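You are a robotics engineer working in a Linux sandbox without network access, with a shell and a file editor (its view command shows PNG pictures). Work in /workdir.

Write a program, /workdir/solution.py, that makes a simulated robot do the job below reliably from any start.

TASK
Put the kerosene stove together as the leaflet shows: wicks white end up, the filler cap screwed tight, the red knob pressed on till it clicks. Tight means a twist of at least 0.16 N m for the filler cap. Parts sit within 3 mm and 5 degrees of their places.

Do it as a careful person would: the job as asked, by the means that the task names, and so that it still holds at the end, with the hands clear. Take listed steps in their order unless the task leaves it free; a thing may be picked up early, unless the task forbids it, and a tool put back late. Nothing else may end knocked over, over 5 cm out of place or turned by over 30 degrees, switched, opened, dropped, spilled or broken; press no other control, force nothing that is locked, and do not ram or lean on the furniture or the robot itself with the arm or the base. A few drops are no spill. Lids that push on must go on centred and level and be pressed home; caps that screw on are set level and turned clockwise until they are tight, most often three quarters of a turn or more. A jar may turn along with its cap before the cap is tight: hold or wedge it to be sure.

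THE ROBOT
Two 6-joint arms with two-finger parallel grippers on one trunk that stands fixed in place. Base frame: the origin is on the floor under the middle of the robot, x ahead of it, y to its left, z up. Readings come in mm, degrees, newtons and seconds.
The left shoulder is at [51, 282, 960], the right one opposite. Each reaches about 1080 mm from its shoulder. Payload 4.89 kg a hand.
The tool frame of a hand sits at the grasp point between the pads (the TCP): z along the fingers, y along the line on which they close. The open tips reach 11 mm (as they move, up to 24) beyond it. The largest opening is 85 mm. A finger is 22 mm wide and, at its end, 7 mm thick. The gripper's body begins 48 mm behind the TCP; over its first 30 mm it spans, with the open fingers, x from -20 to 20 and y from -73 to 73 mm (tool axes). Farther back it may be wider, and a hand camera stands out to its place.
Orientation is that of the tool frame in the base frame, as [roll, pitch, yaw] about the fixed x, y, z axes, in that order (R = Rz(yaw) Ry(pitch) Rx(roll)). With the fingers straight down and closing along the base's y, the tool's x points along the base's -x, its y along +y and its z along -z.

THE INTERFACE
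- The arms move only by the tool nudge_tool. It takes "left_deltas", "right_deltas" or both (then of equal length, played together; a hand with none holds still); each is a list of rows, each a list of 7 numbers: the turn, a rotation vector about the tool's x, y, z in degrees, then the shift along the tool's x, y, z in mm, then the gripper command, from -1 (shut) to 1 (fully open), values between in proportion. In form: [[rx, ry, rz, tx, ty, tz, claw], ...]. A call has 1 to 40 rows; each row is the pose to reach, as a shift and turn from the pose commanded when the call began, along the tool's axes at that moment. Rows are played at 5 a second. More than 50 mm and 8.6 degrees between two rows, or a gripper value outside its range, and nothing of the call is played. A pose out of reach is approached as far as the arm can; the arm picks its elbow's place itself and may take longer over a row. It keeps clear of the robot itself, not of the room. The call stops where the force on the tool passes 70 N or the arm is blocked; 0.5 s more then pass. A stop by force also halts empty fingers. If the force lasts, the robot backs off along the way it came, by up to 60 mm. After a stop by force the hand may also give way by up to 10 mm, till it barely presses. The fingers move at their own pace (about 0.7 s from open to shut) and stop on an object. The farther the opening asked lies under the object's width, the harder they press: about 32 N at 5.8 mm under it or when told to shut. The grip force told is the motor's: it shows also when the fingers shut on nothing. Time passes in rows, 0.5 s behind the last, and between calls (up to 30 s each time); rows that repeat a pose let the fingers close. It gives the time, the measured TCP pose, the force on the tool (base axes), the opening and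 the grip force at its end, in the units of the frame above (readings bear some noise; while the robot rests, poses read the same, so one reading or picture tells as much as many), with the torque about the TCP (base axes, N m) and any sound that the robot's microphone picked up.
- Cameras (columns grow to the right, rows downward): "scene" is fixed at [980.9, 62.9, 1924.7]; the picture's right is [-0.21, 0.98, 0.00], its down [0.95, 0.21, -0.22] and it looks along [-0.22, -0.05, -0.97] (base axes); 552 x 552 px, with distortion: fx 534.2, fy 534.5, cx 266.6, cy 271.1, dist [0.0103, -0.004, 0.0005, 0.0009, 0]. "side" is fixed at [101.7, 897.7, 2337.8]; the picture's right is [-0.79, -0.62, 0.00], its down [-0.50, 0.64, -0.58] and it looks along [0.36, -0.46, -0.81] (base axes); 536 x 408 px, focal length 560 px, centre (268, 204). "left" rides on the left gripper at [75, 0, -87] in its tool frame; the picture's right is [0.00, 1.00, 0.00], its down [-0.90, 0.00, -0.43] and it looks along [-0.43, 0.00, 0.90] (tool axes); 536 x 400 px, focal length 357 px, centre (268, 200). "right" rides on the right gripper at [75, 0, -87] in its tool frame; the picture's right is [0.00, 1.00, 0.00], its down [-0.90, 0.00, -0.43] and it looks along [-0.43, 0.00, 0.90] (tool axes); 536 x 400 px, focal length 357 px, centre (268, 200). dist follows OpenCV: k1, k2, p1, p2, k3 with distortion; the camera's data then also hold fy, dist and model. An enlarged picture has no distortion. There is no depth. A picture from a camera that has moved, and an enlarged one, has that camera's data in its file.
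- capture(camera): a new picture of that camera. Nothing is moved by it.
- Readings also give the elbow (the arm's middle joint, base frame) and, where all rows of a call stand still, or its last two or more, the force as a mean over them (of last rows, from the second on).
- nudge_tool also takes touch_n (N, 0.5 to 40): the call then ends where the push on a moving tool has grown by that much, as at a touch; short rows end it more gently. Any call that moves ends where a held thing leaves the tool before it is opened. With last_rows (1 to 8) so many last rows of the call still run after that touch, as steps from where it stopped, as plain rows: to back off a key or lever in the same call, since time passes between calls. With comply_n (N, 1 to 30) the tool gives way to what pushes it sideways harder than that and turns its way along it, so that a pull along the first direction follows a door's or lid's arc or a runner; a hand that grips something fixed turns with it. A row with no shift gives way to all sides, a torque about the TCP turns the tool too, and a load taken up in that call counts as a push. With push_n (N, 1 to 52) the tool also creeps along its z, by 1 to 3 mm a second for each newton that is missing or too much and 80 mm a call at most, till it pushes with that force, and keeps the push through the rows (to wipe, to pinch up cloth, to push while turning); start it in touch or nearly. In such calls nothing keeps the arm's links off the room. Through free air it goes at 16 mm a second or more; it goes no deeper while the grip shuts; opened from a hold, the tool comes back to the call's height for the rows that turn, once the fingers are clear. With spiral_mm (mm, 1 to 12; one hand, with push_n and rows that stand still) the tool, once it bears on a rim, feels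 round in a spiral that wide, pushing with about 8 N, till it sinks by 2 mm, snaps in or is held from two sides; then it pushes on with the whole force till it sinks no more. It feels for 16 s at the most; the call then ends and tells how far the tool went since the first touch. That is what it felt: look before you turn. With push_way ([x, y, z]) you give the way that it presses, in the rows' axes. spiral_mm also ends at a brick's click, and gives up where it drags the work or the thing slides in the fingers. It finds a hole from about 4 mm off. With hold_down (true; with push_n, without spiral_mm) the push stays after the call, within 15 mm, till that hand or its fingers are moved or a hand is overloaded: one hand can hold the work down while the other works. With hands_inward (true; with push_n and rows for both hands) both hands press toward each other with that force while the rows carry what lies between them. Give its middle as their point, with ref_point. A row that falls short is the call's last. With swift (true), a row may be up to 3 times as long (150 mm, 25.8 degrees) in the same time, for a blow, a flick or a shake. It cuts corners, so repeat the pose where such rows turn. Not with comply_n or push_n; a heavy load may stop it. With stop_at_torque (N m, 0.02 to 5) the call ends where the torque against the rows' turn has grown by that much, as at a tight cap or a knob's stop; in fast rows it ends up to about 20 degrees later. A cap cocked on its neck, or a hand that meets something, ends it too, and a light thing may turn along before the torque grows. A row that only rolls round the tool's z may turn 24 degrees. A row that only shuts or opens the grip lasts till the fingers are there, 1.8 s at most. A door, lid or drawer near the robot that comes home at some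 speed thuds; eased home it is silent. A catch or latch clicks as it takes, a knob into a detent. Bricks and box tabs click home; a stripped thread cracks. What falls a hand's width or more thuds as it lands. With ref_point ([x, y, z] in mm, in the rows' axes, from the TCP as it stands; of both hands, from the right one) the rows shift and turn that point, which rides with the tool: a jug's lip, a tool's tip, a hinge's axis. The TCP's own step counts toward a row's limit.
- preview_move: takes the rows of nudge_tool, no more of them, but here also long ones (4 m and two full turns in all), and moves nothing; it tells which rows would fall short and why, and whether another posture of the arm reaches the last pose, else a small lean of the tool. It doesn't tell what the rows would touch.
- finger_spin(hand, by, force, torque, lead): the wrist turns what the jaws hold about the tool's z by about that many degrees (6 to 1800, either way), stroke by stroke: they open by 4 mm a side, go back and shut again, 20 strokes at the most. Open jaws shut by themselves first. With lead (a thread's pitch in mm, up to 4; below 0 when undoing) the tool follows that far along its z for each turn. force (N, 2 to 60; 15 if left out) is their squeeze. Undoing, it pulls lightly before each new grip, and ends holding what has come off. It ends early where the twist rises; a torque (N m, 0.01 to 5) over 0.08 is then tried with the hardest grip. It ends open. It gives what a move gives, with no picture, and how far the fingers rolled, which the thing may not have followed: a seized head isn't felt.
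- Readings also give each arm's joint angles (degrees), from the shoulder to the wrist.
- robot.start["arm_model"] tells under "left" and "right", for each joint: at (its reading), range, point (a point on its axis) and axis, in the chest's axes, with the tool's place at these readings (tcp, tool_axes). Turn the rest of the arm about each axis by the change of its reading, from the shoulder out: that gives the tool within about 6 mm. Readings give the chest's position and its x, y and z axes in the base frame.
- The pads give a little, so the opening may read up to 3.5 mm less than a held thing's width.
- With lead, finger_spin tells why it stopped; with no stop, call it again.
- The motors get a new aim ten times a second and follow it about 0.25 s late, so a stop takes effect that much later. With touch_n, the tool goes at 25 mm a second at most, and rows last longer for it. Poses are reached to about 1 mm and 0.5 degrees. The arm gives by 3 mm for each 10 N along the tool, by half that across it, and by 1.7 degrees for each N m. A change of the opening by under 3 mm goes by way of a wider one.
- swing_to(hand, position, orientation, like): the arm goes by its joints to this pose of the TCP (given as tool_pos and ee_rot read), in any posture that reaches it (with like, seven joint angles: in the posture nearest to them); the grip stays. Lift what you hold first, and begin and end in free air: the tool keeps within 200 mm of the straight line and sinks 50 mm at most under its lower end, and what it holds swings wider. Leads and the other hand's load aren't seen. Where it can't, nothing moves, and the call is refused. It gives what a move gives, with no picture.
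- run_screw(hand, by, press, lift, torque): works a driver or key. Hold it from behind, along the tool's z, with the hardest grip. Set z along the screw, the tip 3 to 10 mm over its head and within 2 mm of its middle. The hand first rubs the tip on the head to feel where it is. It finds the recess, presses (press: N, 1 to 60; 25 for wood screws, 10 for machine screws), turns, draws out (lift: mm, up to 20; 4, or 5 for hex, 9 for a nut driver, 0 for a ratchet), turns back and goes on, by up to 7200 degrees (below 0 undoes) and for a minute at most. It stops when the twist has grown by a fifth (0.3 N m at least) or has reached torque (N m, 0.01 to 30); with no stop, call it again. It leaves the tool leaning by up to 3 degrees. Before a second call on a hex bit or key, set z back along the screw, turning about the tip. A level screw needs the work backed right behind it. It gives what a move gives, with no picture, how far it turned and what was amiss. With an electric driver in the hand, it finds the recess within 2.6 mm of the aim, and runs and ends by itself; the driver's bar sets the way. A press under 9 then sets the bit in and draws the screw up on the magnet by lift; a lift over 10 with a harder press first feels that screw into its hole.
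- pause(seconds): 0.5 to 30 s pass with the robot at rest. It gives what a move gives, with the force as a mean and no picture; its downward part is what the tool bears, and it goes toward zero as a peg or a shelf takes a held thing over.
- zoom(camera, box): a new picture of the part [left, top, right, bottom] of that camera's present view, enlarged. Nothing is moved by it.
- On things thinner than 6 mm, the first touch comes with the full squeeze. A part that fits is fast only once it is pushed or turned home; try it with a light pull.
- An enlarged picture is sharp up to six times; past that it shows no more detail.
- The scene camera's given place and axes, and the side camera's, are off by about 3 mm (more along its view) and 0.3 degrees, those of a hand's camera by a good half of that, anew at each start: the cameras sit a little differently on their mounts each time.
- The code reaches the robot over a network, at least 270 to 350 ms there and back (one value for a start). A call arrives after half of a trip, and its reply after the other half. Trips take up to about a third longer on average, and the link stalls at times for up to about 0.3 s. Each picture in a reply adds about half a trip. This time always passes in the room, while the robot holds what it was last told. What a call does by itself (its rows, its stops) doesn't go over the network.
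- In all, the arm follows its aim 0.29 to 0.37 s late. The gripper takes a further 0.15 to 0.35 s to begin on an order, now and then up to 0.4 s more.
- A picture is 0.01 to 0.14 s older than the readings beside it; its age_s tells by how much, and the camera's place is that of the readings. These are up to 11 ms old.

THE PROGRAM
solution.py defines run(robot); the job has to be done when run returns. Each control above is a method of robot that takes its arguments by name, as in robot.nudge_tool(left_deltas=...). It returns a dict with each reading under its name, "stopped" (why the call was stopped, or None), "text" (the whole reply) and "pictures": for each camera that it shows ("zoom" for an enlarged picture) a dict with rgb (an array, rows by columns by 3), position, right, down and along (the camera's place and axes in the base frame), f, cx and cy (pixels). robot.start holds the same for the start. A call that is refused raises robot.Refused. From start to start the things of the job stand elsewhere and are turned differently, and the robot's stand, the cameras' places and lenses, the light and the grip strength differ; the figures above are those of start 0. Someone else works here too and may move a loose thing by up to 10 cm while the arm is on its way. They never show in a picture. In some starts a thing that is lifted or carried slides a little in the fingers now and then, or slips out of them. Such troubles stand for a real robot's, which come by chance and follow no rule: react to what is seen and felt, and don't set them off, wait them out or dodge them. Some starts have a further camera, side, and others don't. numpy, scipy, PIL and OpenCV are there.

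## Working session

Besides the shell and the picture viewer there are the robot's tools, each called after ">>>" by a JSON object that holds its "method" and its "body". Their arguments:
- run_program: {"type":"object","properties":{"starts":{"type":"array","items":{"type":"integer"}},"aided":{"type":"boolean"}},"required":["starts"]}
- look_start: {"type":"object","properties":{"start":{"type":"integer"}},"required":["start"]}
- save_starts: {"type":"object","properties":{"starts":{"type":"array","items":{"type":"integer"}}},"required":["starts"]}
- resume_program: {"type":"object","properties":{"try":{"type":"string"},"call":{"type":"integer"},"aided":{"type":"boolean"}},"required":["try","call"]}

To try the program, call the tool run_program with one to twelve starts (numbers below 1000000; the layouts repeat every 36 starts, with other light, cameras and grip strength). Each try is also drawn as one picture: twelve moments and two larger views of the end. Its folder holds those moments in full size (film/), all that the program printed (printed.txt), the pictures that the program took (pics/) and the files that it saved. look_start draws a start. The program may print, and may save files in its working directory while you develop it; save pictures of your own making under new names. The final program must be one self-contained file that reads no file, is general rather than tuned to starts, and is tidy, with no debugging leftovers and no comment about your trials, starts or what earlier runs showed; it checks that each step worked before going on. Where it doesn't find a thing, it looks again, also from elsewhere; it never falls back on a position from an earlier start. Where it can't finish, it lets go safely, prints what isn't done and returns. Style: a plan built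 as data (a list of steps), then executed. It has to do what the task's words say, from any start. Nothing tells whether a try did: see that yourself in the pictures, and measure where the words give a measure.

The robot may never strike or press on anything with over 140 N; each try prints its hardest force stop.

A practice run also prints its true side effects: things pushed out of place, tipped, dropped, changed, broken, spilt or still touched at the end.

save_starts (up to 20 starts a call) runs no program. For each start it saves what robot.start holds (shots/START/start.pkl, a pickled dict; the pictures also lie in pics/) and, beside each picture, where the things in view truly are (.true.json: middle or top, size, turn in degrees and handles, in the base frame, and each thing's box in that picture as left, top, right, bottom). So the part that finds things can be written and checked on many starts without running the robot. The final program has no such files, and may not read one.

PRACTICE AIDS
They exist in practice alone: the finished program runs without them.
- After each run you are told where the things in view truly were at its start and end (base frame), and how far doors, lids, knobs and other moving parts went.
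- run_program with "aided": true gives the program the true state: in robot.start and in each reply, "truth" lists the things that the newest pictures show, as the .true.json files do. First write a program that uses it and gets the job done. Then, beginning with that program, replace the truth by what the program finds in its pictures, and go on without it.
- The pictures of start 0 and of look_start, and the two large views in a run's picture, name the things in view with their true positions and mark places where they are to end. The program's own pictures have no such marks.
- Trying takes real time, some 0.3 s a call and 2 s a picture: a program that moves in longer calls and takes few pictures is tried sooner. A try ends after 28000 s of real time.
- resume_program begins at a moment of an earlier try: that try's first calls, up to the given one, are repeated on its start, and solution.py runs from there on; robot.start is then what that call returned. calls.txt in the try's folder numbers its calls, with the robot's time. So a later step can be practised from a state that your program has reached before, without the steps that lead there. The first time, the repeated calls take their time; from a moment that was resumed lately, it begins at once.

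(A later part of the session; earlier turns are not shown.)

```bash
cd /workdir && ls && wc -l src/* && cp -r src old/src_v7 && cat src/p1_parts.py
```

```text
build.sh
dev
mont.py
old
pics
runs
shots
show_truth.py
solution.py
src
start0
   445 src/p1_parts.py
   380 src/p2_sight.py
   359 src/p3_arm.py
   333 src/p4_bench.py
   556 src/p5_job.py
  2073 total
"""Puts the kerosene stove together in the order of its leaflet.

The fixed camera shows roughly where the parts are. The hand cameras, calibrated on the stove
itself, measure each part before it is gripped, in the hand, and again on its seat.
Lengths are in mm, angles in degrees, forces in N.
"""
import re
from dataclasses import dataclass, field, replace
from functools import lru_cache
from itertools import chain, product
from typing import Callable

import cv2
import numpy as np
from scipy.ndimage import map_coordinates
from scipy.optimize import least_squares
from scipy.spatial.distance import cdist
from scipy.spatial.transform import Rotation

UP = np.array([0.0, 0.0, 1.0])
TABLE = 740.0       # height of the table top
SIDE_ROOM = 700.0   # how far to its side an arm may always go
WALL_GAP = 165.0    # free room beside the table
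WORK_DEPTH = 420.0  # how far from the table's near edge things may be put; the leaflet stands behind
TILE = 120.0        # side of the squares in which the table is searched for a lost thing


class Trouble(Exception):
    """A step did not go as planned; it may be tried again."""


class Missing(Exception):
    """A thing is found by none of the cameras."""


# ------------------------------------------------------------------------------------ geometry

def rotation(vector):
    return Rotation.from_rotvec(vector, degrees=True).as_matrix()


def rotation_vector(matrix):
    return Rotation.from_matrix(matrix).as_rotvec(degrees=True)


def polar(radius, angle, z=0.0):
    angle = np.radians(angle)
    return np.stack(np.broadcast_arrays(radius * np.cos(angle), radius * np.sin(angle), z), -1)


def bearing(vector):
    return float(np.degrees(np.arctan2(vector[1], vector[0])))


def wrap(angle):
    return (angle + 180.0) % 360.0 - 180.0


def flat(vector):
    """Length of a vector as seen from above."""
    return np.hypot(vector[..., 0], vector[..., 1])


def unit(vector):
    return vector / np.maximum(np.linalg.norm(vector, axis=-1, keepdims=True), 1e-9)


def from_line(points, a, b):
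    """How far points lie from the line a-b, as seen from above."""
    span = (b - a)[:2]
    share = np.clip((points - a)[..., :2] @ span / max(span @ span, 1e-6), 0, 1)
    return flat(points - a - share[..., None] * (b - a))


@dataclass(frozen=True)
class Pose:
    p: np.ndarray
    R: np.ndarray = field(default_factory=lambda: np.eye(3))

    def __call__(self, points):
        return self.p + np.asarray(points, float) @ self.R.T

    def __matmul__(self, other):
        return Pose(self(other.p), self.R @ other.R)

    def inverse(self):
        return Pose(-self.p @ self.R, self.R.T)

    def shifted(self, by):
        return Pose(self.p + by, self.R)

    def towards(self, other, share):
        swing = rotation(share * rotation_vector(self.R.T @ other.R))
        return Pose(self.p + share * (other.p - self.p), self.R @ swing)

    @property
    def yaw(self):
        return bearing(self.R[:, 0])

    @property
    def lean(self):
        return float(np.degrees(np.arccos(np.clip(self.R[2, 2], -1, 1))))


def standing(place, yaw=0.0):
    return Pose(np.array(place, float), rotation(yaw * UP))


def on_table(pose):
    return standing([*pose.p[:2], TABLE], pose.yaw)


# ------------------------------------------------------------------------------ the parts' shapes
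# Each part has its own frame: the origin in the middle of its foot, z along its axis.

ORIGIN = np.zeros(3)
SPINDLE = polar(101.0, 0.0)
NECK = polar(101.0, -90.0)
SOCKETS = polar(102.0, 45.0 + 90.0 * np.arange(4))
WICK_HOLES = polar(39.0, 22.5 + 45.0 * np.arange(8))
WICK_STORE = [np.array([x, y, 5.0]) for y in (-19, 19) for x in (-54, -18, 18, 54)]
POST_STORE = [np.array([x, 0.0, 5.0]) for x in (-69, -23, 23, 69)]


@dataclass(frozen=True)
class Solid:
    """An upright prism: all that lies between two radii from the line a-b."""
    outer: float
    bottom: float
    top: float
    inner: float = 0.0
    a: np.ndarray = field(default_factory=ORIGIN.copy)
    b: np.ndarray = None

    def ends(self):
        return np.array([self.a, self.a if self.b is None else self.b])

    def points(self):
        rims = [polar(self.outer, np.arange(0, 360, 15.0), z) for z in (self.bottom, self.top)]
        return np.vstack([rim + end for rim in rims for end in self.ends()])

    def beside(self, points, pose):
        """How far points lie to the side of it, as seen from above."""
        return from_line(points, *pose(self.ends() + [[0, 0, self.bottom], [0, 0, self.top]])) - self.outer

    def clearance(self, points):
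        """How far points, given in its frame, are from it. Room beyond its ends counts threefold."""
        radius, z = from_line(points, *self.ends()), points[:, 2]
        return np.max([radius - self.outer, self.inner - radius, 3 * (z - self.top), 3 * (self.bottom - z)], 0)

    def summit(self, pose):
        return pose(self.points())[:, 2].max()

    def covers(self, eye, points, margin):
        """Which points it hides from the eye, if it is wider by the margin (all in its frame)."""
        rays = points - eye + 1e-6
        levels = np.array([[self.bottom + 1.0], [self.top - 1.0]])
        enter, leave = np.sort(np.clip((levels - eye[2]) / rays[:, 2], 0, 1), 0)[..., None]
        a, b = self.ends()
        centres = np.linspace(a, b, int(flat(b - a) / self.outer) + 1)[:, None]
        first, span = (eye + enter * rays - centres)[..., :2], ((leave - enter) * rays)[:, :2]
        share = np.clip(-(first * span).sum(-1) / np.maximum((span * span).sum(-1), 1e-9), 0, 1)
        nearest, farthest = flat(first + share[..., None] * span), np.maximum(flat(first), flat(first + span))
        crosses = (nearest < self.outer + margin) & (farthest > self.inner - margin)
        return crosses.any(0) & (leave > enter)[:, 0]


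def arc(eye, radius, z, side, span, centre=ORIGIN):
    """Part of a level circle: near to an eye above it (1) or far from it (-1); from below, the reverse."""
    count = int(np.clip(np.radians(span) * radius / 1.2, 8, 36))
    middle = bearing((eye - centre) * (side if eye[2] > z else -side))
    return centre + polar(radius, middle + np.linspace(-span, span, count), z)


def circle(radius, z, centre=ORIGIN):
    return centre + polar(radius, np.linspace(0, 360, int(np.clip(3 * radius, 14, 64)), False), z)


def line(a, b, count=12):
    return np.linspace(a, b, count)


def flanks(eye, radius, bottom, top, centre=ORIGIN, count=12):
    """The two straight edges that an upright cylinder shows to the eye."""
    spread = np.degrees(np.arccos(min(radius / max(flat(eye - centre), 1e-6), 1.0)))
    feet = centre + polar(radius, bearing(eye - centre) + np.array([-spread, spread]))
    return [line(foot + bottom * UP, foot + top * UP, count) for foot in feet]


def hollow(eye, radius):
    """The rim of a hole in a part's foot, if that faces the eye."""
    return [polar(radius, np.arange(0, 360, 15.0))] if unit(eye)[2] < -0.2 else []


def tank_outline(eye):
    curves = [circle(4.29, 100.3, hole) for hole in WICK_HOLES]
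    for socket in SOCKETS:
        curves += [circle(6.16, 105.0, socket), arc(eye, 10.0, 104.6, -1, 80, socket),
                   arc(eye, 10.2, 75.7, 1, 60, socket), *flanks(eye, 10.2, 79, 101, socket, 6)]
    return curves + [circle(49.25, 100.3), arc(eye, 71.5, 83.0, -1, 80), arc(eye, 71.5, 75.0, 1, 70),
                     arc(eye, 124.4, 73.7, -1, 80), arc(eye, 124.1, 0.0, 1, 60),
                     arc(eye, 24.1, 106.2, -1, 80), arc(eye, 11.9, 75.5, 1, 80, NECK),
                     arc(eye, 7.7, 75.0, 1, 70, SPINDLE)]


def knob_outline(eye):
    return [arc(eye, 13.0, 17.3, -1, 80), arc(eye, 12.5, 17.3, 1, 60), arc(eye, 13.1, 0.0, 1, 65),
            *flanks(eye, 13.3, 3, 12, count=6), *hollow(eye, KNOB.bore)]


def cap_outline(eye):
    return [arc(eye, 14.0, 14.5, -1, 80), arc(eye, 13.3, 14.0, 1, 60), arc(eye, 14.1, 0.0, 1, 65),
            *flanks(eye, 14.1, 3, 11, count=6), *hollow(eye, CAP.bore)]


def wick_outline(eye):
    return [arc(eye, 3.15, 42.1, -1, 65), arc(eye, 3.9, 30.4, 1, 60), arc(eye, 3.4, 0.0, 1, 55),
            *flanks(eye, 3.9, 3, 28), *flanks(eye, 3.8, 32, 38, count=5)]


def post_ends(eye):
    point = [line(low[0], high[0], 4) for low, high in zip(flanks(eye, 3.6, 140, 141), flanks(eye, 1.2, 145, 146))]
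    return [arc(eye, 5.8, 135.3, 1, 70), arc(eye, 5.2, 0.0, 1, 55), *point]


def post_outline(eye):
    return post_ends(eye) + flanks(eye, 5.95, 3, 132, count=24)


def spreader_outline(eye):
    return [arc(eye, 30.7, 11.8, -1, 85), arc(eye, 30.7, 7.8, 1, 80), arc(eye, 6.8, 11.8, 1, 65),
            arc(eye, 6.9, 26.1, -1, 65), *flanks(eye, 6.8, 14, 24, count=5)]


def tube_outline(radius, height):
    def outline(eye):
        return [arc(eye, radius + 0.4, height - 0.8, -1, 85), arc(eye, radius - 2.7, height + 0.2, 1, 80),
                arc(eye, radius - 0.3, 0.0, 1, 60), *flanks(eye, radius, 6, height - 8)]
    return outline


def ring_outline(eye):
    curves = [arc(eye, 118.0, 5.0, -1, 85), arc(eye, 118.0, 0.0, 1, 85), arc(eye, 84.2, 5.0, 1, 85),
              arc(eye, 84.2, 0.0, -1, 85)]
    for hole, angle in zip(SOCKETS, range(0, 360, 90)):
        along, across = polar(1.0, angle), polar(2.75, angle + 90)
        across = across * np.sign(across @ eye)
        curves += [arc(eye, 4.5, 5.0, 1, 80, hole),
                   line(60 * along - across + 21.1 * UP, 78 * along - across + 21.1 * UP, 6),
                   line(60 * along + across + 6.0 * UP, 78 * along + across + 6.0 * UP, 6)]
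    return curves


def block_outline(length, width, height):
    def outline(eye):
        corners = np.array([[1, 1], [-1, 1], [-1, -1], [1, -1], [1, 1]]) * [length / 2, width / 2]
        curves = []
        for a, b in zip(corners, corners[1:]):
            z = 0.0 if (eye[:2] - a) @ (a + b) > 0 else height
            curves.append(line([*(0.9 * a + 0.1 * b), z], [*(0.1 * a + 0.9 * b), z], 16))
        return curves
    return outline


# Tints are weights on the logarithms of red, green and blue; a part stands out from the table by 1.
GREEN, RED, BRASS = np.array([-4, 4, 0]), np.array([1.6, -1.6, 0]), np.array([0, 1.8, -1.8])
WOOD, DARK, SLATE = np.array([3, 0, -3]), np.full(3, -0.7), np.array([0, -6, 6])


def probes(tint, radius, z, beside, heights, count=20):
    """Points on a circle that bear the tint, each with points beside it that show the table."""
    return [(tint, polar(radius, angle, z), [polar(beside, angle, height) for height in heights])
            for angle in np.linspace(0, 360, count, False) + 9]


def tube_probes(tint, radius, height):
    return (probes(tint, radius, height / 2, radius + 5, (0, height), 28)
            + probes(tint, radius, height / 2, radius - 6, (0, height), 10))


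def block_probes(length, width, height):
    edge = [(u, v) for u in np.linspace(-1, 1, 6) for v in (-1, 1)]
    edge += [(u, v) for u in (-1, 1) for v in (-0.6, 0, 0.6)]
    return [(WOOD, np.array([u * (length / 2 - 4), v * (width / 2 - 4), height]),
             [np.array([u * (length / 2 + 5), v * (width / 2 + 5), z]) for z in (0, height)])
            for u, v in edge]


@dataclass(frozen=True)
class Grip:
    """How a part is held."""
    tips: float             # height of the finger tips over its foot
    width: float            # opening while it is held
    approach: float         # opening on the way to it
    release: float          # opening that lets it go
    tilts: tuple            # leans of the tool that may be used
    floor: float = -np.inf  # height over its foot that the corners of the tips must clear
    ahead: float = 0.0      # how far the middle of the pads lies beyond its axis
    aside: float = 0.0      # how far from its axis the pinch lies, along the line of closing
    endwise: bool = False   # whether the fingers close on its two ends


@dataclass(frozen=True, eq=False)
class Kind:
    name: str
    solids: list
    outline: Callable
    probes: list = ()
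    symmetry: float = 0.0   # turn after which it looks the same; 0 for round things
    grip: Grip = None
    bore: float = 0.0       # radius of a hole in its foot that tells its two ends apart

    @property
    def radius(self):
        return max(solid.outer + flat(solid.ends()).max() for solid in self.solids)

    @property
    def height(self):
        return max(solid.top for solid in self.solids)

    @property
    def size(self):
        return max(self.radius, self.height / 2)

    @property
    def middle(self):
        return self.height / 2 * UP

    def points(self):
        return np.vstack([solid.points() for solid in self.solids])

    def turned(self, pose, turn):
        """The pose after a turn about the part's middle."""
        return Pose(pose(self.middle) - turn @ pose.R @ self.middle, turn @ pose.R)

    def reversed(self, pose):
        """The pose with the part's ends changed round."""
        return self.turned(pose, rotation(180 * pose.R[:, 1]))

    def lying(self, place, heading):
        """The pose in which it lies on that place with its top towards the heading."""
        upright = standing(place + self.radius * UP - self.middle, heading)
        return self.turned(upright, rotation(polar(90.0, heading + 90)))


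def block_kind(name, length, width, height, core):
    """A wooden block: a rounded core, and its four corners."""
    corners = [Solid(9, 0, height, a=np.array([u * (length / 2 - 7), v * (width / 2 - 7), 0]))
               for u, v in product((1, -1), repeat=2)]
    return Kind(name, [core, *corners], block_outline(length, width, height),
                block_probes(length, width, height), 180)


ANY_TILT = (0, 8, 15, 22, 29, 36, 43, 50)
ROD_TILTS = (0, 8, 15, 22, 29, 36, 43, -43, 50, -50, 57, -57)
ALL_TILTS = (0, *(side * tilt for tilt in (15, 22, 29, 36, 43, 50, 57, 75, 90) for side in (1, -1)))
TANK = Kind('tank',
            [Solid(124, 0, 75), Solid(71, 73, 84), Solid(49.5, 82, 100), Solid(24.5, 98, 108),
             Solid(4, 73, 94, a=SPINDLE), Solid(10, 73, 90, a=NECK),
             *(Solid(10, 73, 105, a=socket) for socket in SOCKETS)],
            tank_outline, probes(GREEN, 115, 75, 130, (0, 75)) + probes(GREEN, 80, 75, 64, (85,)),
            360, Grip(99, 48.1, 62, 62, ANY_TILT[:7], floor=97.5, ahead=6))
KNOB = Kind('red knob', [Solid(13.4, 0, 18)], knob_outline, probes(RED, 8, 15, 19, (0, 18), 12),
            0, Grip(5, 26.9, 45, 42, ANY_TILT[:5], floor=0.5), bore=3.4)
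CAP = Kind('filler cap', [Solid(14.4, 0, 15)], cap_outline, probes(BRASS, 9, 13, 20, (0, 16), 12),
           0, Grip(4, 28.6, 47, 44, (0,), floor=0.5), bore=9.5)
WICK = Kind('wick', [Solid(4, 0, 42)], wick_outline, grip=Grip(28, 8.0, 22, 17, ROD_TILTS))
POST = Kind('post', [Solid(6, 0, 146)], post_outline, grip=Grip(119, 11.4, 28, 24, ROD_TILTS))
INNER = Kind('inner chimney', [Solid(28, 0, 75, 25)], tube_outline(28, 75),
             tube_probes(DARK, 26.5, 75), 0, Grip(55, 55.2, 75, 70, ANY_TILT[:7]))
SPREADER = Kind('flame spreader', [Solid(31, 0, 11), Solid(6.5, 11, 27)], spreader_outline,
                probes(DARK, 26, 11, 36, (11,), 14) + probes(SLATE, 18, 11, 38, (11,), 14),
                0, Grip(14, 13.2, 32, 28, ANY_TILT[:5], floor=11.5))
OUTER = Kind('outer chimney', [Solid(53, 0, 95, 50)], tube_outline(53, 95),
             tube_probes(DARK, 51.5, 95), 0, Grip(78, 4.1, 16, 10, ANY_TILT[:5], aside=51.5))
SHIELD = Kind('heat shield', [Solid(75.5, 0, 110, 72.5)], tube_outline(75.5, 110),
              tube_probes(GREEN, 74, 110), 0, Grip(91, 3.6, 16, 11, ANY_TILT[:5], aside=74))
RING = Kind('pan support',
            [Solid(118, 0, 4.7, 84),
             *(Solid(2.5, 4.7, 21.5, a=polar(54, a), b=polar(116, a)) for a in range(0, 360, 90))],
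            ring_outline,
            probes(DARK, 113, 5, 123, (0,)) + probes(SLATE, 92, 5, 76, (0,))
            + [(DARK, polar(r, a, 14), [polar(r, a + 14, 0), polar(r, a - 14, 0)])
               for a in range(0, 360, 90) for r in (60, 68, 76)],
            90, Grip(7, 65.7, 85, 80, ANY_TILT[:4], floor=5.5, aside=83))
WICK_BLOCK = block_kind('wick block', 145, 75, 17, Solid(40, 0, 17, a=polar(-46, 0), b=polar(46, 0)))
POST_BLOCK = block_kind('post block', 190, 60, 30, Solid(32, 0, 30, a=polar(-74, 0), b=polar(74, 0)))
RODS, TUBES = (WICK, POST), (INNER, OUTER, SHIELD)
# Further grips for a lying rod, which serve only to take it to a better place.
SPARE_GRIPS = {WICK: [Grip(21, 41, 56, 54, (0, 6, -6), endwise=True),
                      *(Grip(tips, 8.0, 17, 17, (90, -90)) for tips in (14, 3, 39))],
               POST: [Grip(tips, 11.4, 22, 22, (90, -90)) for tips in (73, 27, 8, 132)]}


class Thing:
    """A part or a block, and what is known of its whereabouts."""

    def __init__(self, kind, place=None, on=None):
        self.kind = kind
        self.on = on                # the block, the tank or the arm that bears it; None if it is loose
        self.place = place          # its pose in the frame of what bears it
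        self.lost = place is None
        self.source = None          # what bore it, and where, before it was last gripped
        self.seat = None            # the seat that it was picked for

    @property
    def pose(self):
        return self.on.pose @ self.place if self.on else self.place

    @property
    def held(self):
        return self.on is not None and not isinstance(self.on, Thing)

    @property
    def known(self):
        return not self.lost and (self.on is None or self.held or self.on.known)

    @property
    def stands(self):
        """Whether it stands flat on the table."""
        return self.on is None and self.place.lean < 4 and abs(self.place.p[2] - TABLE) < 3

    @property
    def astray(self):
        """Whether it lies or leans where it fell."""
        return self.on is None and not self.stands

    @property
    def middle(self):
        return self.pose(self.kind.middle)

    def points(self):
        return self.pose(self.kind.points())

    def note(self, pose, on):
        self.on, self.place = on, on.pose.inverse() @ pose if on else pose

    def room(self, points):
        """How far points lie from its footprint."""
        return self.kind.solids[0].beside(points, self.pose)

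    def covers(self, eye, points, margin):
        inward = self.pose.inverse()
        eye, points = inward(eye), inward(points)
        return np.any([solid.covers(eye, points, margin) for solid in self.kind.solids], 0)
```

```bash
cd /workdir && cat src/p4_bench.py
```

```text
# ------------------------------------------------------------------------- knowing what is where

class Bench:
    """The arms and the things on the table: getting about among them, and seeing where they are."""
    LOOSE = (TANK, SHIELD, RING, WICK_BLOCK, POST_BLOCK, KNOB, CAP, SPREADER, OUTER, INNER)
    STORES = {WICK_BLOCK: (WICK, WICK_STORE), POST_BLOCK: (POST, POST_STORE)}

    def __init__(self, robot):
        self.robot = robot
        self.arms = [Arm(robot, 'left'), Arm(robot, 'right')]
        self.whole_scene = View(robot.start['pictures']['scene'])
        self.edge, self.scene_error, self.doubted = None, np.zeros(3), set()
        self.things = [Thing(kind) for kind in self.LOOSE]
        self.tank = self.things[0]
        for block in self.things[:]:
            kind, places = self.STORES.get(block.kind, (None, []))
            self.things += [Thing(kind, standing(place), block) for place in places]

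    def other(self, arm):
        return self.arms[arm is self.arms[0]]

    def nearest_arm(self, point):
        return min(self.arms, key=lambda arm: flat(point - arm.base))

    def placed(self, but=None):
        """The things whose place is known and that are not in a hand."""
        return [thing for thing in self.things if thing.known
                and not any(each.held or each is but for each in filter(None, (thing, thing.on)))]

    def fitted(self):
        return {thing.kind for thing in self.things if thing.on is self.tank}

    def seat_pose(self, seat):
        return self.tank.pose @ standing(seat.place)

    # -- getting about

    def travel(self, arm, goal, gap=None):
        """Goes up and across until it is over the goal, high over all that stands near the way."""
        other, start, gap = self.other(arm), arm.aim, gap or arm.gap
        count = 2 + int(max(strides(start, goal, 30), abs(heading_of(goal) - heading_of(start)) / 7))
        way = [start, *(arm.drawn_in(between(start, goal, share)) for share in np.linspace(0, 1, count)[1:])]
        hand = line(ORIGIN, -240 * UP, 3)
        room = cdist(np.vstack([pose(hand) for pose in way[count // 2:]])[:, :2], other.pose(hand)[:, :2]).min()
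        if not other.load and (room < 175 or arm.side * (goal.p[1] - other.pose.p[1]) < 100):
            self.park(other)
        points = np.vstack(hand_points(round(arm.opening if arm.load else max(gap, arm.gap))))
        if arm.load:
            points = np.vstack([points, arm.load.place(arm.load.kind.points())])
        clutter = Clutter(self.placed())
        level = max(pose.p[2] + clutter.headroom(pose(points), 120) for pose in way)
        if any(thing.lost for thing in self.things):
            level = max(level, TABLE + 280)
        # A stretched arm gets higher if its way bends towards the shoulder.
        bend = np.outer(np.sin(np.linspace(0, np.pi, count)), unit((arm.base - goal.p) * [1, 1, 0]))
        for by in (0, 30, 80, 160, 240):
            path = [arm.raised(pose.shifted(by * inward), level) for pose, inward in zip(way, bend)]
            lack = max((clutter.headroom(pose(points), 6) for pose in path[2:-2]), default=0)
            if lack < 1:
                break
        if lack > 11:
            raise Trouble(f'the {arm.name} hand does not reach high enough')
        if path[0].p[2] > start.p[2] + 2:
            arm.go(path[0], step=30, rest=0)
        arm.go(*path[1:], gap=gap, step=32 if arm.load else 48)

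    def descend(self, arm, goal):
        """Comes down slowly, ready to stop at a touch."""
        if np.linalg.norm(goal.p - arm.aim.p) > 1:
            arm.go(goal, step=5, touch_n=4)

    def park(self, arm):
        if flat(arm.aim.p - arm.parking().p) > 20:
            self.travel(arm, arm.parking())

    def clear_hands(self):
        for arm in self.arms:
            self.park(arm)

    def watch(self, arm):
        """Takes the idle hand to where its camera sees the stove from the side, clear of the other."""
        other = self.other(arm)
        busy = np.vstack([other.pose(np.vstack(hand_points(round(other.opening)))), other.wrist_points(other.pose)])
        busy = np.vstack([busy + z * UP for z in (0, -60, -120)])
        for distance in range(450, 800, 50):
            axes = tool_axes(-60 * arm.side, 33)
            goal = Pose(self.tank.pose.p + 150 * UP - axes @ CAMERA_MOUNT([0, 0, distance]), axes)
            if cdist(busy, goal(hand_points(85)[0])).min() > 50:
                break
        if np.linalg.norm(arm.aim.p - goal.p) > 25:
            self.travel(arm, goal, gap=85)
        self.confirm(self.tank, [self.look(arm, self.tank.points())])

    # -- taking pictures

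    def look(self, arm, points=None):
        view = arm.look(points)
        view.hide(self.other(arm).bodies())
        return view

    def look_down(self, points, offset=0, tilt=-15):
        """A picture of these points, taken from high up by the nearer hand."""
        middle = points.mean(0)
        arm = self.nearest_arm(middle)
        self.travel(arm, arm.viewpoint(middle, 380, offset, tilt), gap=85)
        return self.look(arm, points)

    def look_from_afar(self, points=None):
        """A picture from the fixed camera, enlarged to these points if any are given."""
        self.clear_hands()
        box = None if points is None else zoom_box(self.whole_scene.project(points), self.whole_scene.size, 6)
        view = View(photograph(self.robot, 'scene', box))
        view.told = view.told.shifted(-self.scene_error)
        return view

    # -- measuring

    def match(self, thing, views):
        others = [other for other in self.things
                  if other.known and other is not thing and flat(other.pose.p - thing.pose.p) < 400]
        return Match(thing.kind, views, others)

    def measure(self, thing, views, needed=0.45):
        """Notes where exactly a thing is. Tells whether it was seen."""
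        match, pose = self.match(thing, views), thing.pose
        if thing.held:
            pose = match.fit_free(pose, thing.on.pose([0, 0, 15]))
        elif thing.on is self.tank:
            pose = match.fit_free(pose, pose.p)
        elif thing.on:
            pose = match.fit_stored(pose)
        elif thing.stands:
            pose = match.best(*(match.fit_standing(on_table(pose), reach) for reach in (1.5, 12)))
            if thing is self.tank and not views[0].arm and INNER not in self.fitted():
                pose = match.fit_turn(pose)
            if views[0].arm and match.hollow_foot(thing.kind.reversed(pose)) > 0.15:
                pose = thing.kind.reversed(pose)
        elif len(views) == 1:
            pose = match.fit_across(pose)
        else:
            return self.make_out(thing, pose, views)
        seen = match.support(pose) > needed
        if seen:
            thing.note(pose, thing.on)
        return seen

    def make_out(self, thing, pose, views):
        """Notes how a thing lies, near that pose and either way round. Tells whether it was seen."""
        def sunk(fit):
            return fit(kind.points())[:, 2].min() < TABLE - 4

        kind = thing.kind
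        match = Match(kind, views, [other for other in self.placed(but=thing) if flat(other.pose.p - pose.p) < 400])
        starts = [pose, match.fit_lying(pose)] if kind in RODS and pose.lean > 55 else [pose]
        fits = [match.right_way_round(start) for start in starts]
        while len(fits) < 5 and max(map(match.support, fits)) < 0.75:
            fits.append(match.right_way_round(match.roam(fits[:1] + fits[-1:])))
        pose = max(fits, key=lambda fit: match.likelihood(fit) - sunk(fit))
        covered = match.extent(pose) < 0.55 * Match(kind, views).extent(pose)
        if sunk(pose) or covered or match.support(pose) < 0.6 or (kind in RODS and match.rod_colour(pose) < 0.3):
            return False
        thing.on, thing.place, thing.lost = None, pose, False
        return True

    def confirm(self, thing, views):
        if not self.measure(thing, views):
            thing.lost = not thing.held
            raise Trouble(f'the {thing.kind.name} is not where it was expected')

    def check_neighbours(self, target, view):
        """Makes sure that nothing near the target has been moved, as far as the picture shows."""
        for thing in self.placed(but=target.on or target):
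            if thing.stands and thing not in self.doubted and thing.room(target.pose.p) < 220:
                match = self.match(thing, [view])
                if match.extent(thing.pose) > 30 and match.support(match.fit_standing(thing.pose, 9)) < 0.35:
                    self.doubted.add(thing)
                    raise Trouble(f'the {thing.kind.name} seems to have been moved')

    def calibrate(self, arm):
        """Finds how the hand's camera sits on its mount, from several views of the tank."""
        first, matches, poses = not any(each.calibrated for each in self.arms), [], []
        self.park(self.other(arm))
        for height, *stand in ((100, 300, 0, 0), (100, 215, -50, 0), (100, 195, 0, 25), (100, 215, 50, 0),
                               (150, 450, -60 * arm.side - bearing(self.tank.pose.p - arm.base), 33)):
            self.travel(arm, arm.viewpoint(self.tank.pose.p + height * UP, *stand), gap=85)
            match = self.match(self.tank, [self.look(arm, self.tank.pose(circle(124, 100)))])
            guess, reach = (on_table(poses[0]), 12) if poses else (self.tank.pose, 27)
            # Until the camera is calibrated, the table may seem higher or lower than it is.
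            pose = match.best(*(match.fit_standing(guess.shifted(z * UP), reach) for z in (0, -4, 4, -8, 8)))
            poses.append(match.refine(pose, (3, 3, 3, 0.5, 0.5, 2), pose.p + 100 * UP))
            matches.append(match)
            if match.support(poses[-1]) < 0.5:
                self.tank.lost = True
                raise Trouble('the tank is not where it was expected')
        start, amounts = on_table(poses[0]), np.zeros(9)

        def apply(x):
            arm.mount_error = Pose(3 * x[:3], rotation(0.3 * x[3:6]))
            return moved(start, np.array([*(10 * x[6:8]), 0, 0, 0, 2 * x[8]]), start.p)

        for reach in (1.0, 0.8, 0.6):
            sightings = [seen for match, pose in zip(matches, poses) for seen in match.sightings(pose, reach)]
            amounts = least_squares(lambda x: np.append(Match.misses(apply(x), sightings), 0.7 * x),
                                    amounts, loss='soft_l1' if reach == 1 else 'cauchy', f_scale=0.4).x
            poses = [apply(amounts)] * len(matches)
        if min(match.support(poses[0]) for match in matches) < 0.6:
            arm.mount_error = Pose(ORIGIN)
            raise Trouble('the views of the tank do not agree')
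        arm.calibrated = True
        if first:
            self.scene_error = self.tank.pose.p - poses[0].p
            for thing in self.placed():
                if thing.on is None:
                    thing.place = thing.place.shifted(-self.scene_error)
        self.tank.place = poses[0]

    def calibrate_cameras(self):
        for arm in self.arms:
            if not arm.calibrated:
                self.calibrate(arm)

    # -- finding

    def is_at(self, thing, on, place, look):
        """Tells whether the views that look gives show a thing at that place, and notes it if so."""
        before = thing.on, thing.place
        thing.on, thing.place, thing.lost = on, place, False
        if not self.measure(thing, look(thing.points()), needed=0.4 if thing is self.tank else 0.55):
            thing.on, thing.place, thing.lost = *before, True
        return not thing.lost

    def survey(self):
        """Checks in the fixed camera all that should stand on the table, and seeks what is missing."""
        def look(points):
            return [self.look_from_afar(np.vstack([points - 15, points + 15]))]

        survey = Survey(self.look_from_afar())
        self.edge = survey.edge
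        loose = [thing for thing in self.things if thing.kind in self.LOOSE and (thing.lost or thing.stands)]
        for thing in loose:
            before = Thing(thing.kind, thing.place)
            seen = not thing.lost and self.is_at(thing, None, thing.place, look)
            if seen and flat(thing.points() - before.points()).max() < 4:
                # So small a shift is within what this camera may be off by.
                thing.place = before.place
        for thing in loose:
            others = [other for other in self.placed() if other.on is None]
            for pose in survey.guesses(thing.kind, others) if thing.lost else ():
                if self.is_at(thing, None, self.as_before(thing, pose), look):
                    break
        for thing in self.things:
            if thing.lost:
                self.seek(thing)
            for arm in self.arms:
                arm.side_room = max(arm.side_room, arm.side * thing.middle[1] + WALL_GAP)

    def as_before(self, thing, pose):
        """A pose found from afar, turned as the thing was before where its looks do not tell."""
        if thing.place is None:
            return pose
        if thing is self.tank:
            return standing(pose.p, thing.place.yaw)
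        if thing.kind.symmetry == 180 and abs(wrap(pose.yaw - thing.place.yaw)) > 90:
            return pose @ standing(ORIGIN, 180)
        return pose

    def close_views(self, thing, points):
        """Pictures of these points of a thing from the sides on which the other things cover them least."""
        def covered(stand):
            eye = self.nearest_arm(middle).viewpoint(middle, 380, *stand)(CAMERA_MOUNT.p)
            return round(np.any([other.covers(eye, points, 0) for other in self.placed(but=thing)], 0).mean(), 1)

        middle, count = points.mean(0), 3 if all(arm.calibrated for arm in self.arms) else 1
        stands = sorted([(0, -15), (-45, 10), (45, 10), (-75, -10), (75, -10), (-80, 20), (80, 20)], key=covered)
        return [self.look_down(np.vstack([points - 25, points + 25]), *stand) for stand in stands[:count]]

    def seek(self, thing):
        """Finds a lost thing: where it came from, on its seat, or else however and wherever it lies."""
        def unaware(points):
            thing.lost = True
            views = self.close_views(thing, points)
            thing.lost = False
            return views

        near = thing.pose.p if thing.place else np.array([self.edge + 250, 0, TABLE])
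        places = [thing.source] if thing.source else []
        if thing.place and (thing.on or thing.stands):
            places.append((thing.on, thing.place))
        if thing.seat and flat(self.seat_pose(thing.seat).p - near) < 60:
            places.append((self.tank, standing(thing.seat.place)))
        if any(self.is_at(thing, on, place, unaware) for on, place in places):
            return
        tiles = [np.array([x, y, TABLE])
                 for x in np.arange(self.edge + 55, 1200, TILE) for y in np.arange(-600, 601, TILE)]
        tiles.sort(key=lambda tile: flat(tile - near))
        rounds = [(self.look_from_afar, tiles[:9]), (self.look_down, tiles[:9]), (self.look_from_afar, tiles[9:25]),
                  (self.look_from_afar, tiles[25:]), (self.look_down, tiles[9:25])]
        for look, some in rounds:
            leads = sorted((self.lead(thing, look, tile) for tile in some), key=lambda lead: -lead[0])
            if any(score > 0.3 and self.follow(thing, pose, eye) for score, pose, eye in leads[:3]):
                return
        raise Missing(f'the {thing.kind.name} is not found')

    def lead(self, thing, look, tile):
        """What looks most like a thing in this tile of the table: its score, its pose and the eye."""
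        kind, reach = thing.kind, TILE / 2 + thing.kind.size
        view = look(tile + np.vstack([circle(1.3 * reach, z) for z in (0, 90)]))
        match, eye, step = Match(kind, [view]), view.camera.p, np.clip(np.degrees(3 / kind.size), 3, 15)
        alike, fits = [other for other in self.placed() if abs(other.kind.radius - kind.radius) < 2.5], []
        for place in (tile, tile + 75 * UP):
            motions = lattice(x=(TILE / 2 + 4, 2), y=(TILE / 2 + 4, 2))
            for other in alike:
                motions = motions[~other.covers(eye, eye + 1.5 * (place + motions[:, :3] - eye), 3)]
            poses = [standing(place, yaw) for yaw in np.arange(0, kind.symmetry or 1, step)]
            if not kind.symmetry:
                poses += [kind.lying(place, heading) for heading in np.arange(0, 360, step)]
            fits += [match.search([pose], motions, place, 1.2) for pose in poses]
        fits.sort(key=lambda pose: -match.merit(pose, 1.2))
        near = lattice(x=(2, 1), y=(2, 1), rz=(step / 2, step / 4))
        fits = [match.search([pose], near, pose(kind.middle), 1.2) for pose in fits[:12]]
        scores = [match.merit(pose, 1.2) + (kind in RODS and max(match.rod_colour(pose), 0)) for pose in fits]
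        return max(scores), fits[np.argmax(scores)], eye

    def follow(self, thing, pose, eye):
        """Tells whether a lead, which may be off along the ray from its eye, is the thing itself."""
        kind, middle = thing.kind, pose(thing.kind.middle)
        ray = (middle - eye) / (middle - eye)[2]
        poses = [pose.shifted(z * ray) for z in np.arange(0, 130, 15.0) + TABLE - pose(kind.points())[:, 2].min()]
        views = self.close_views(thing, np.vstack([each(kind.points()) for each in (poses[0], poses[-1])]))
        pitches = (0, -20, 20, -40, 40, -60, 60) if lies(pose) else (0,)
        poses = [kind.turned(each, rotation(pitch * pose.R[:, 1])) for each in poses for pitch in pitches]
        return self.make_out(thing, Match(kind, views).roam(poses), views)
```

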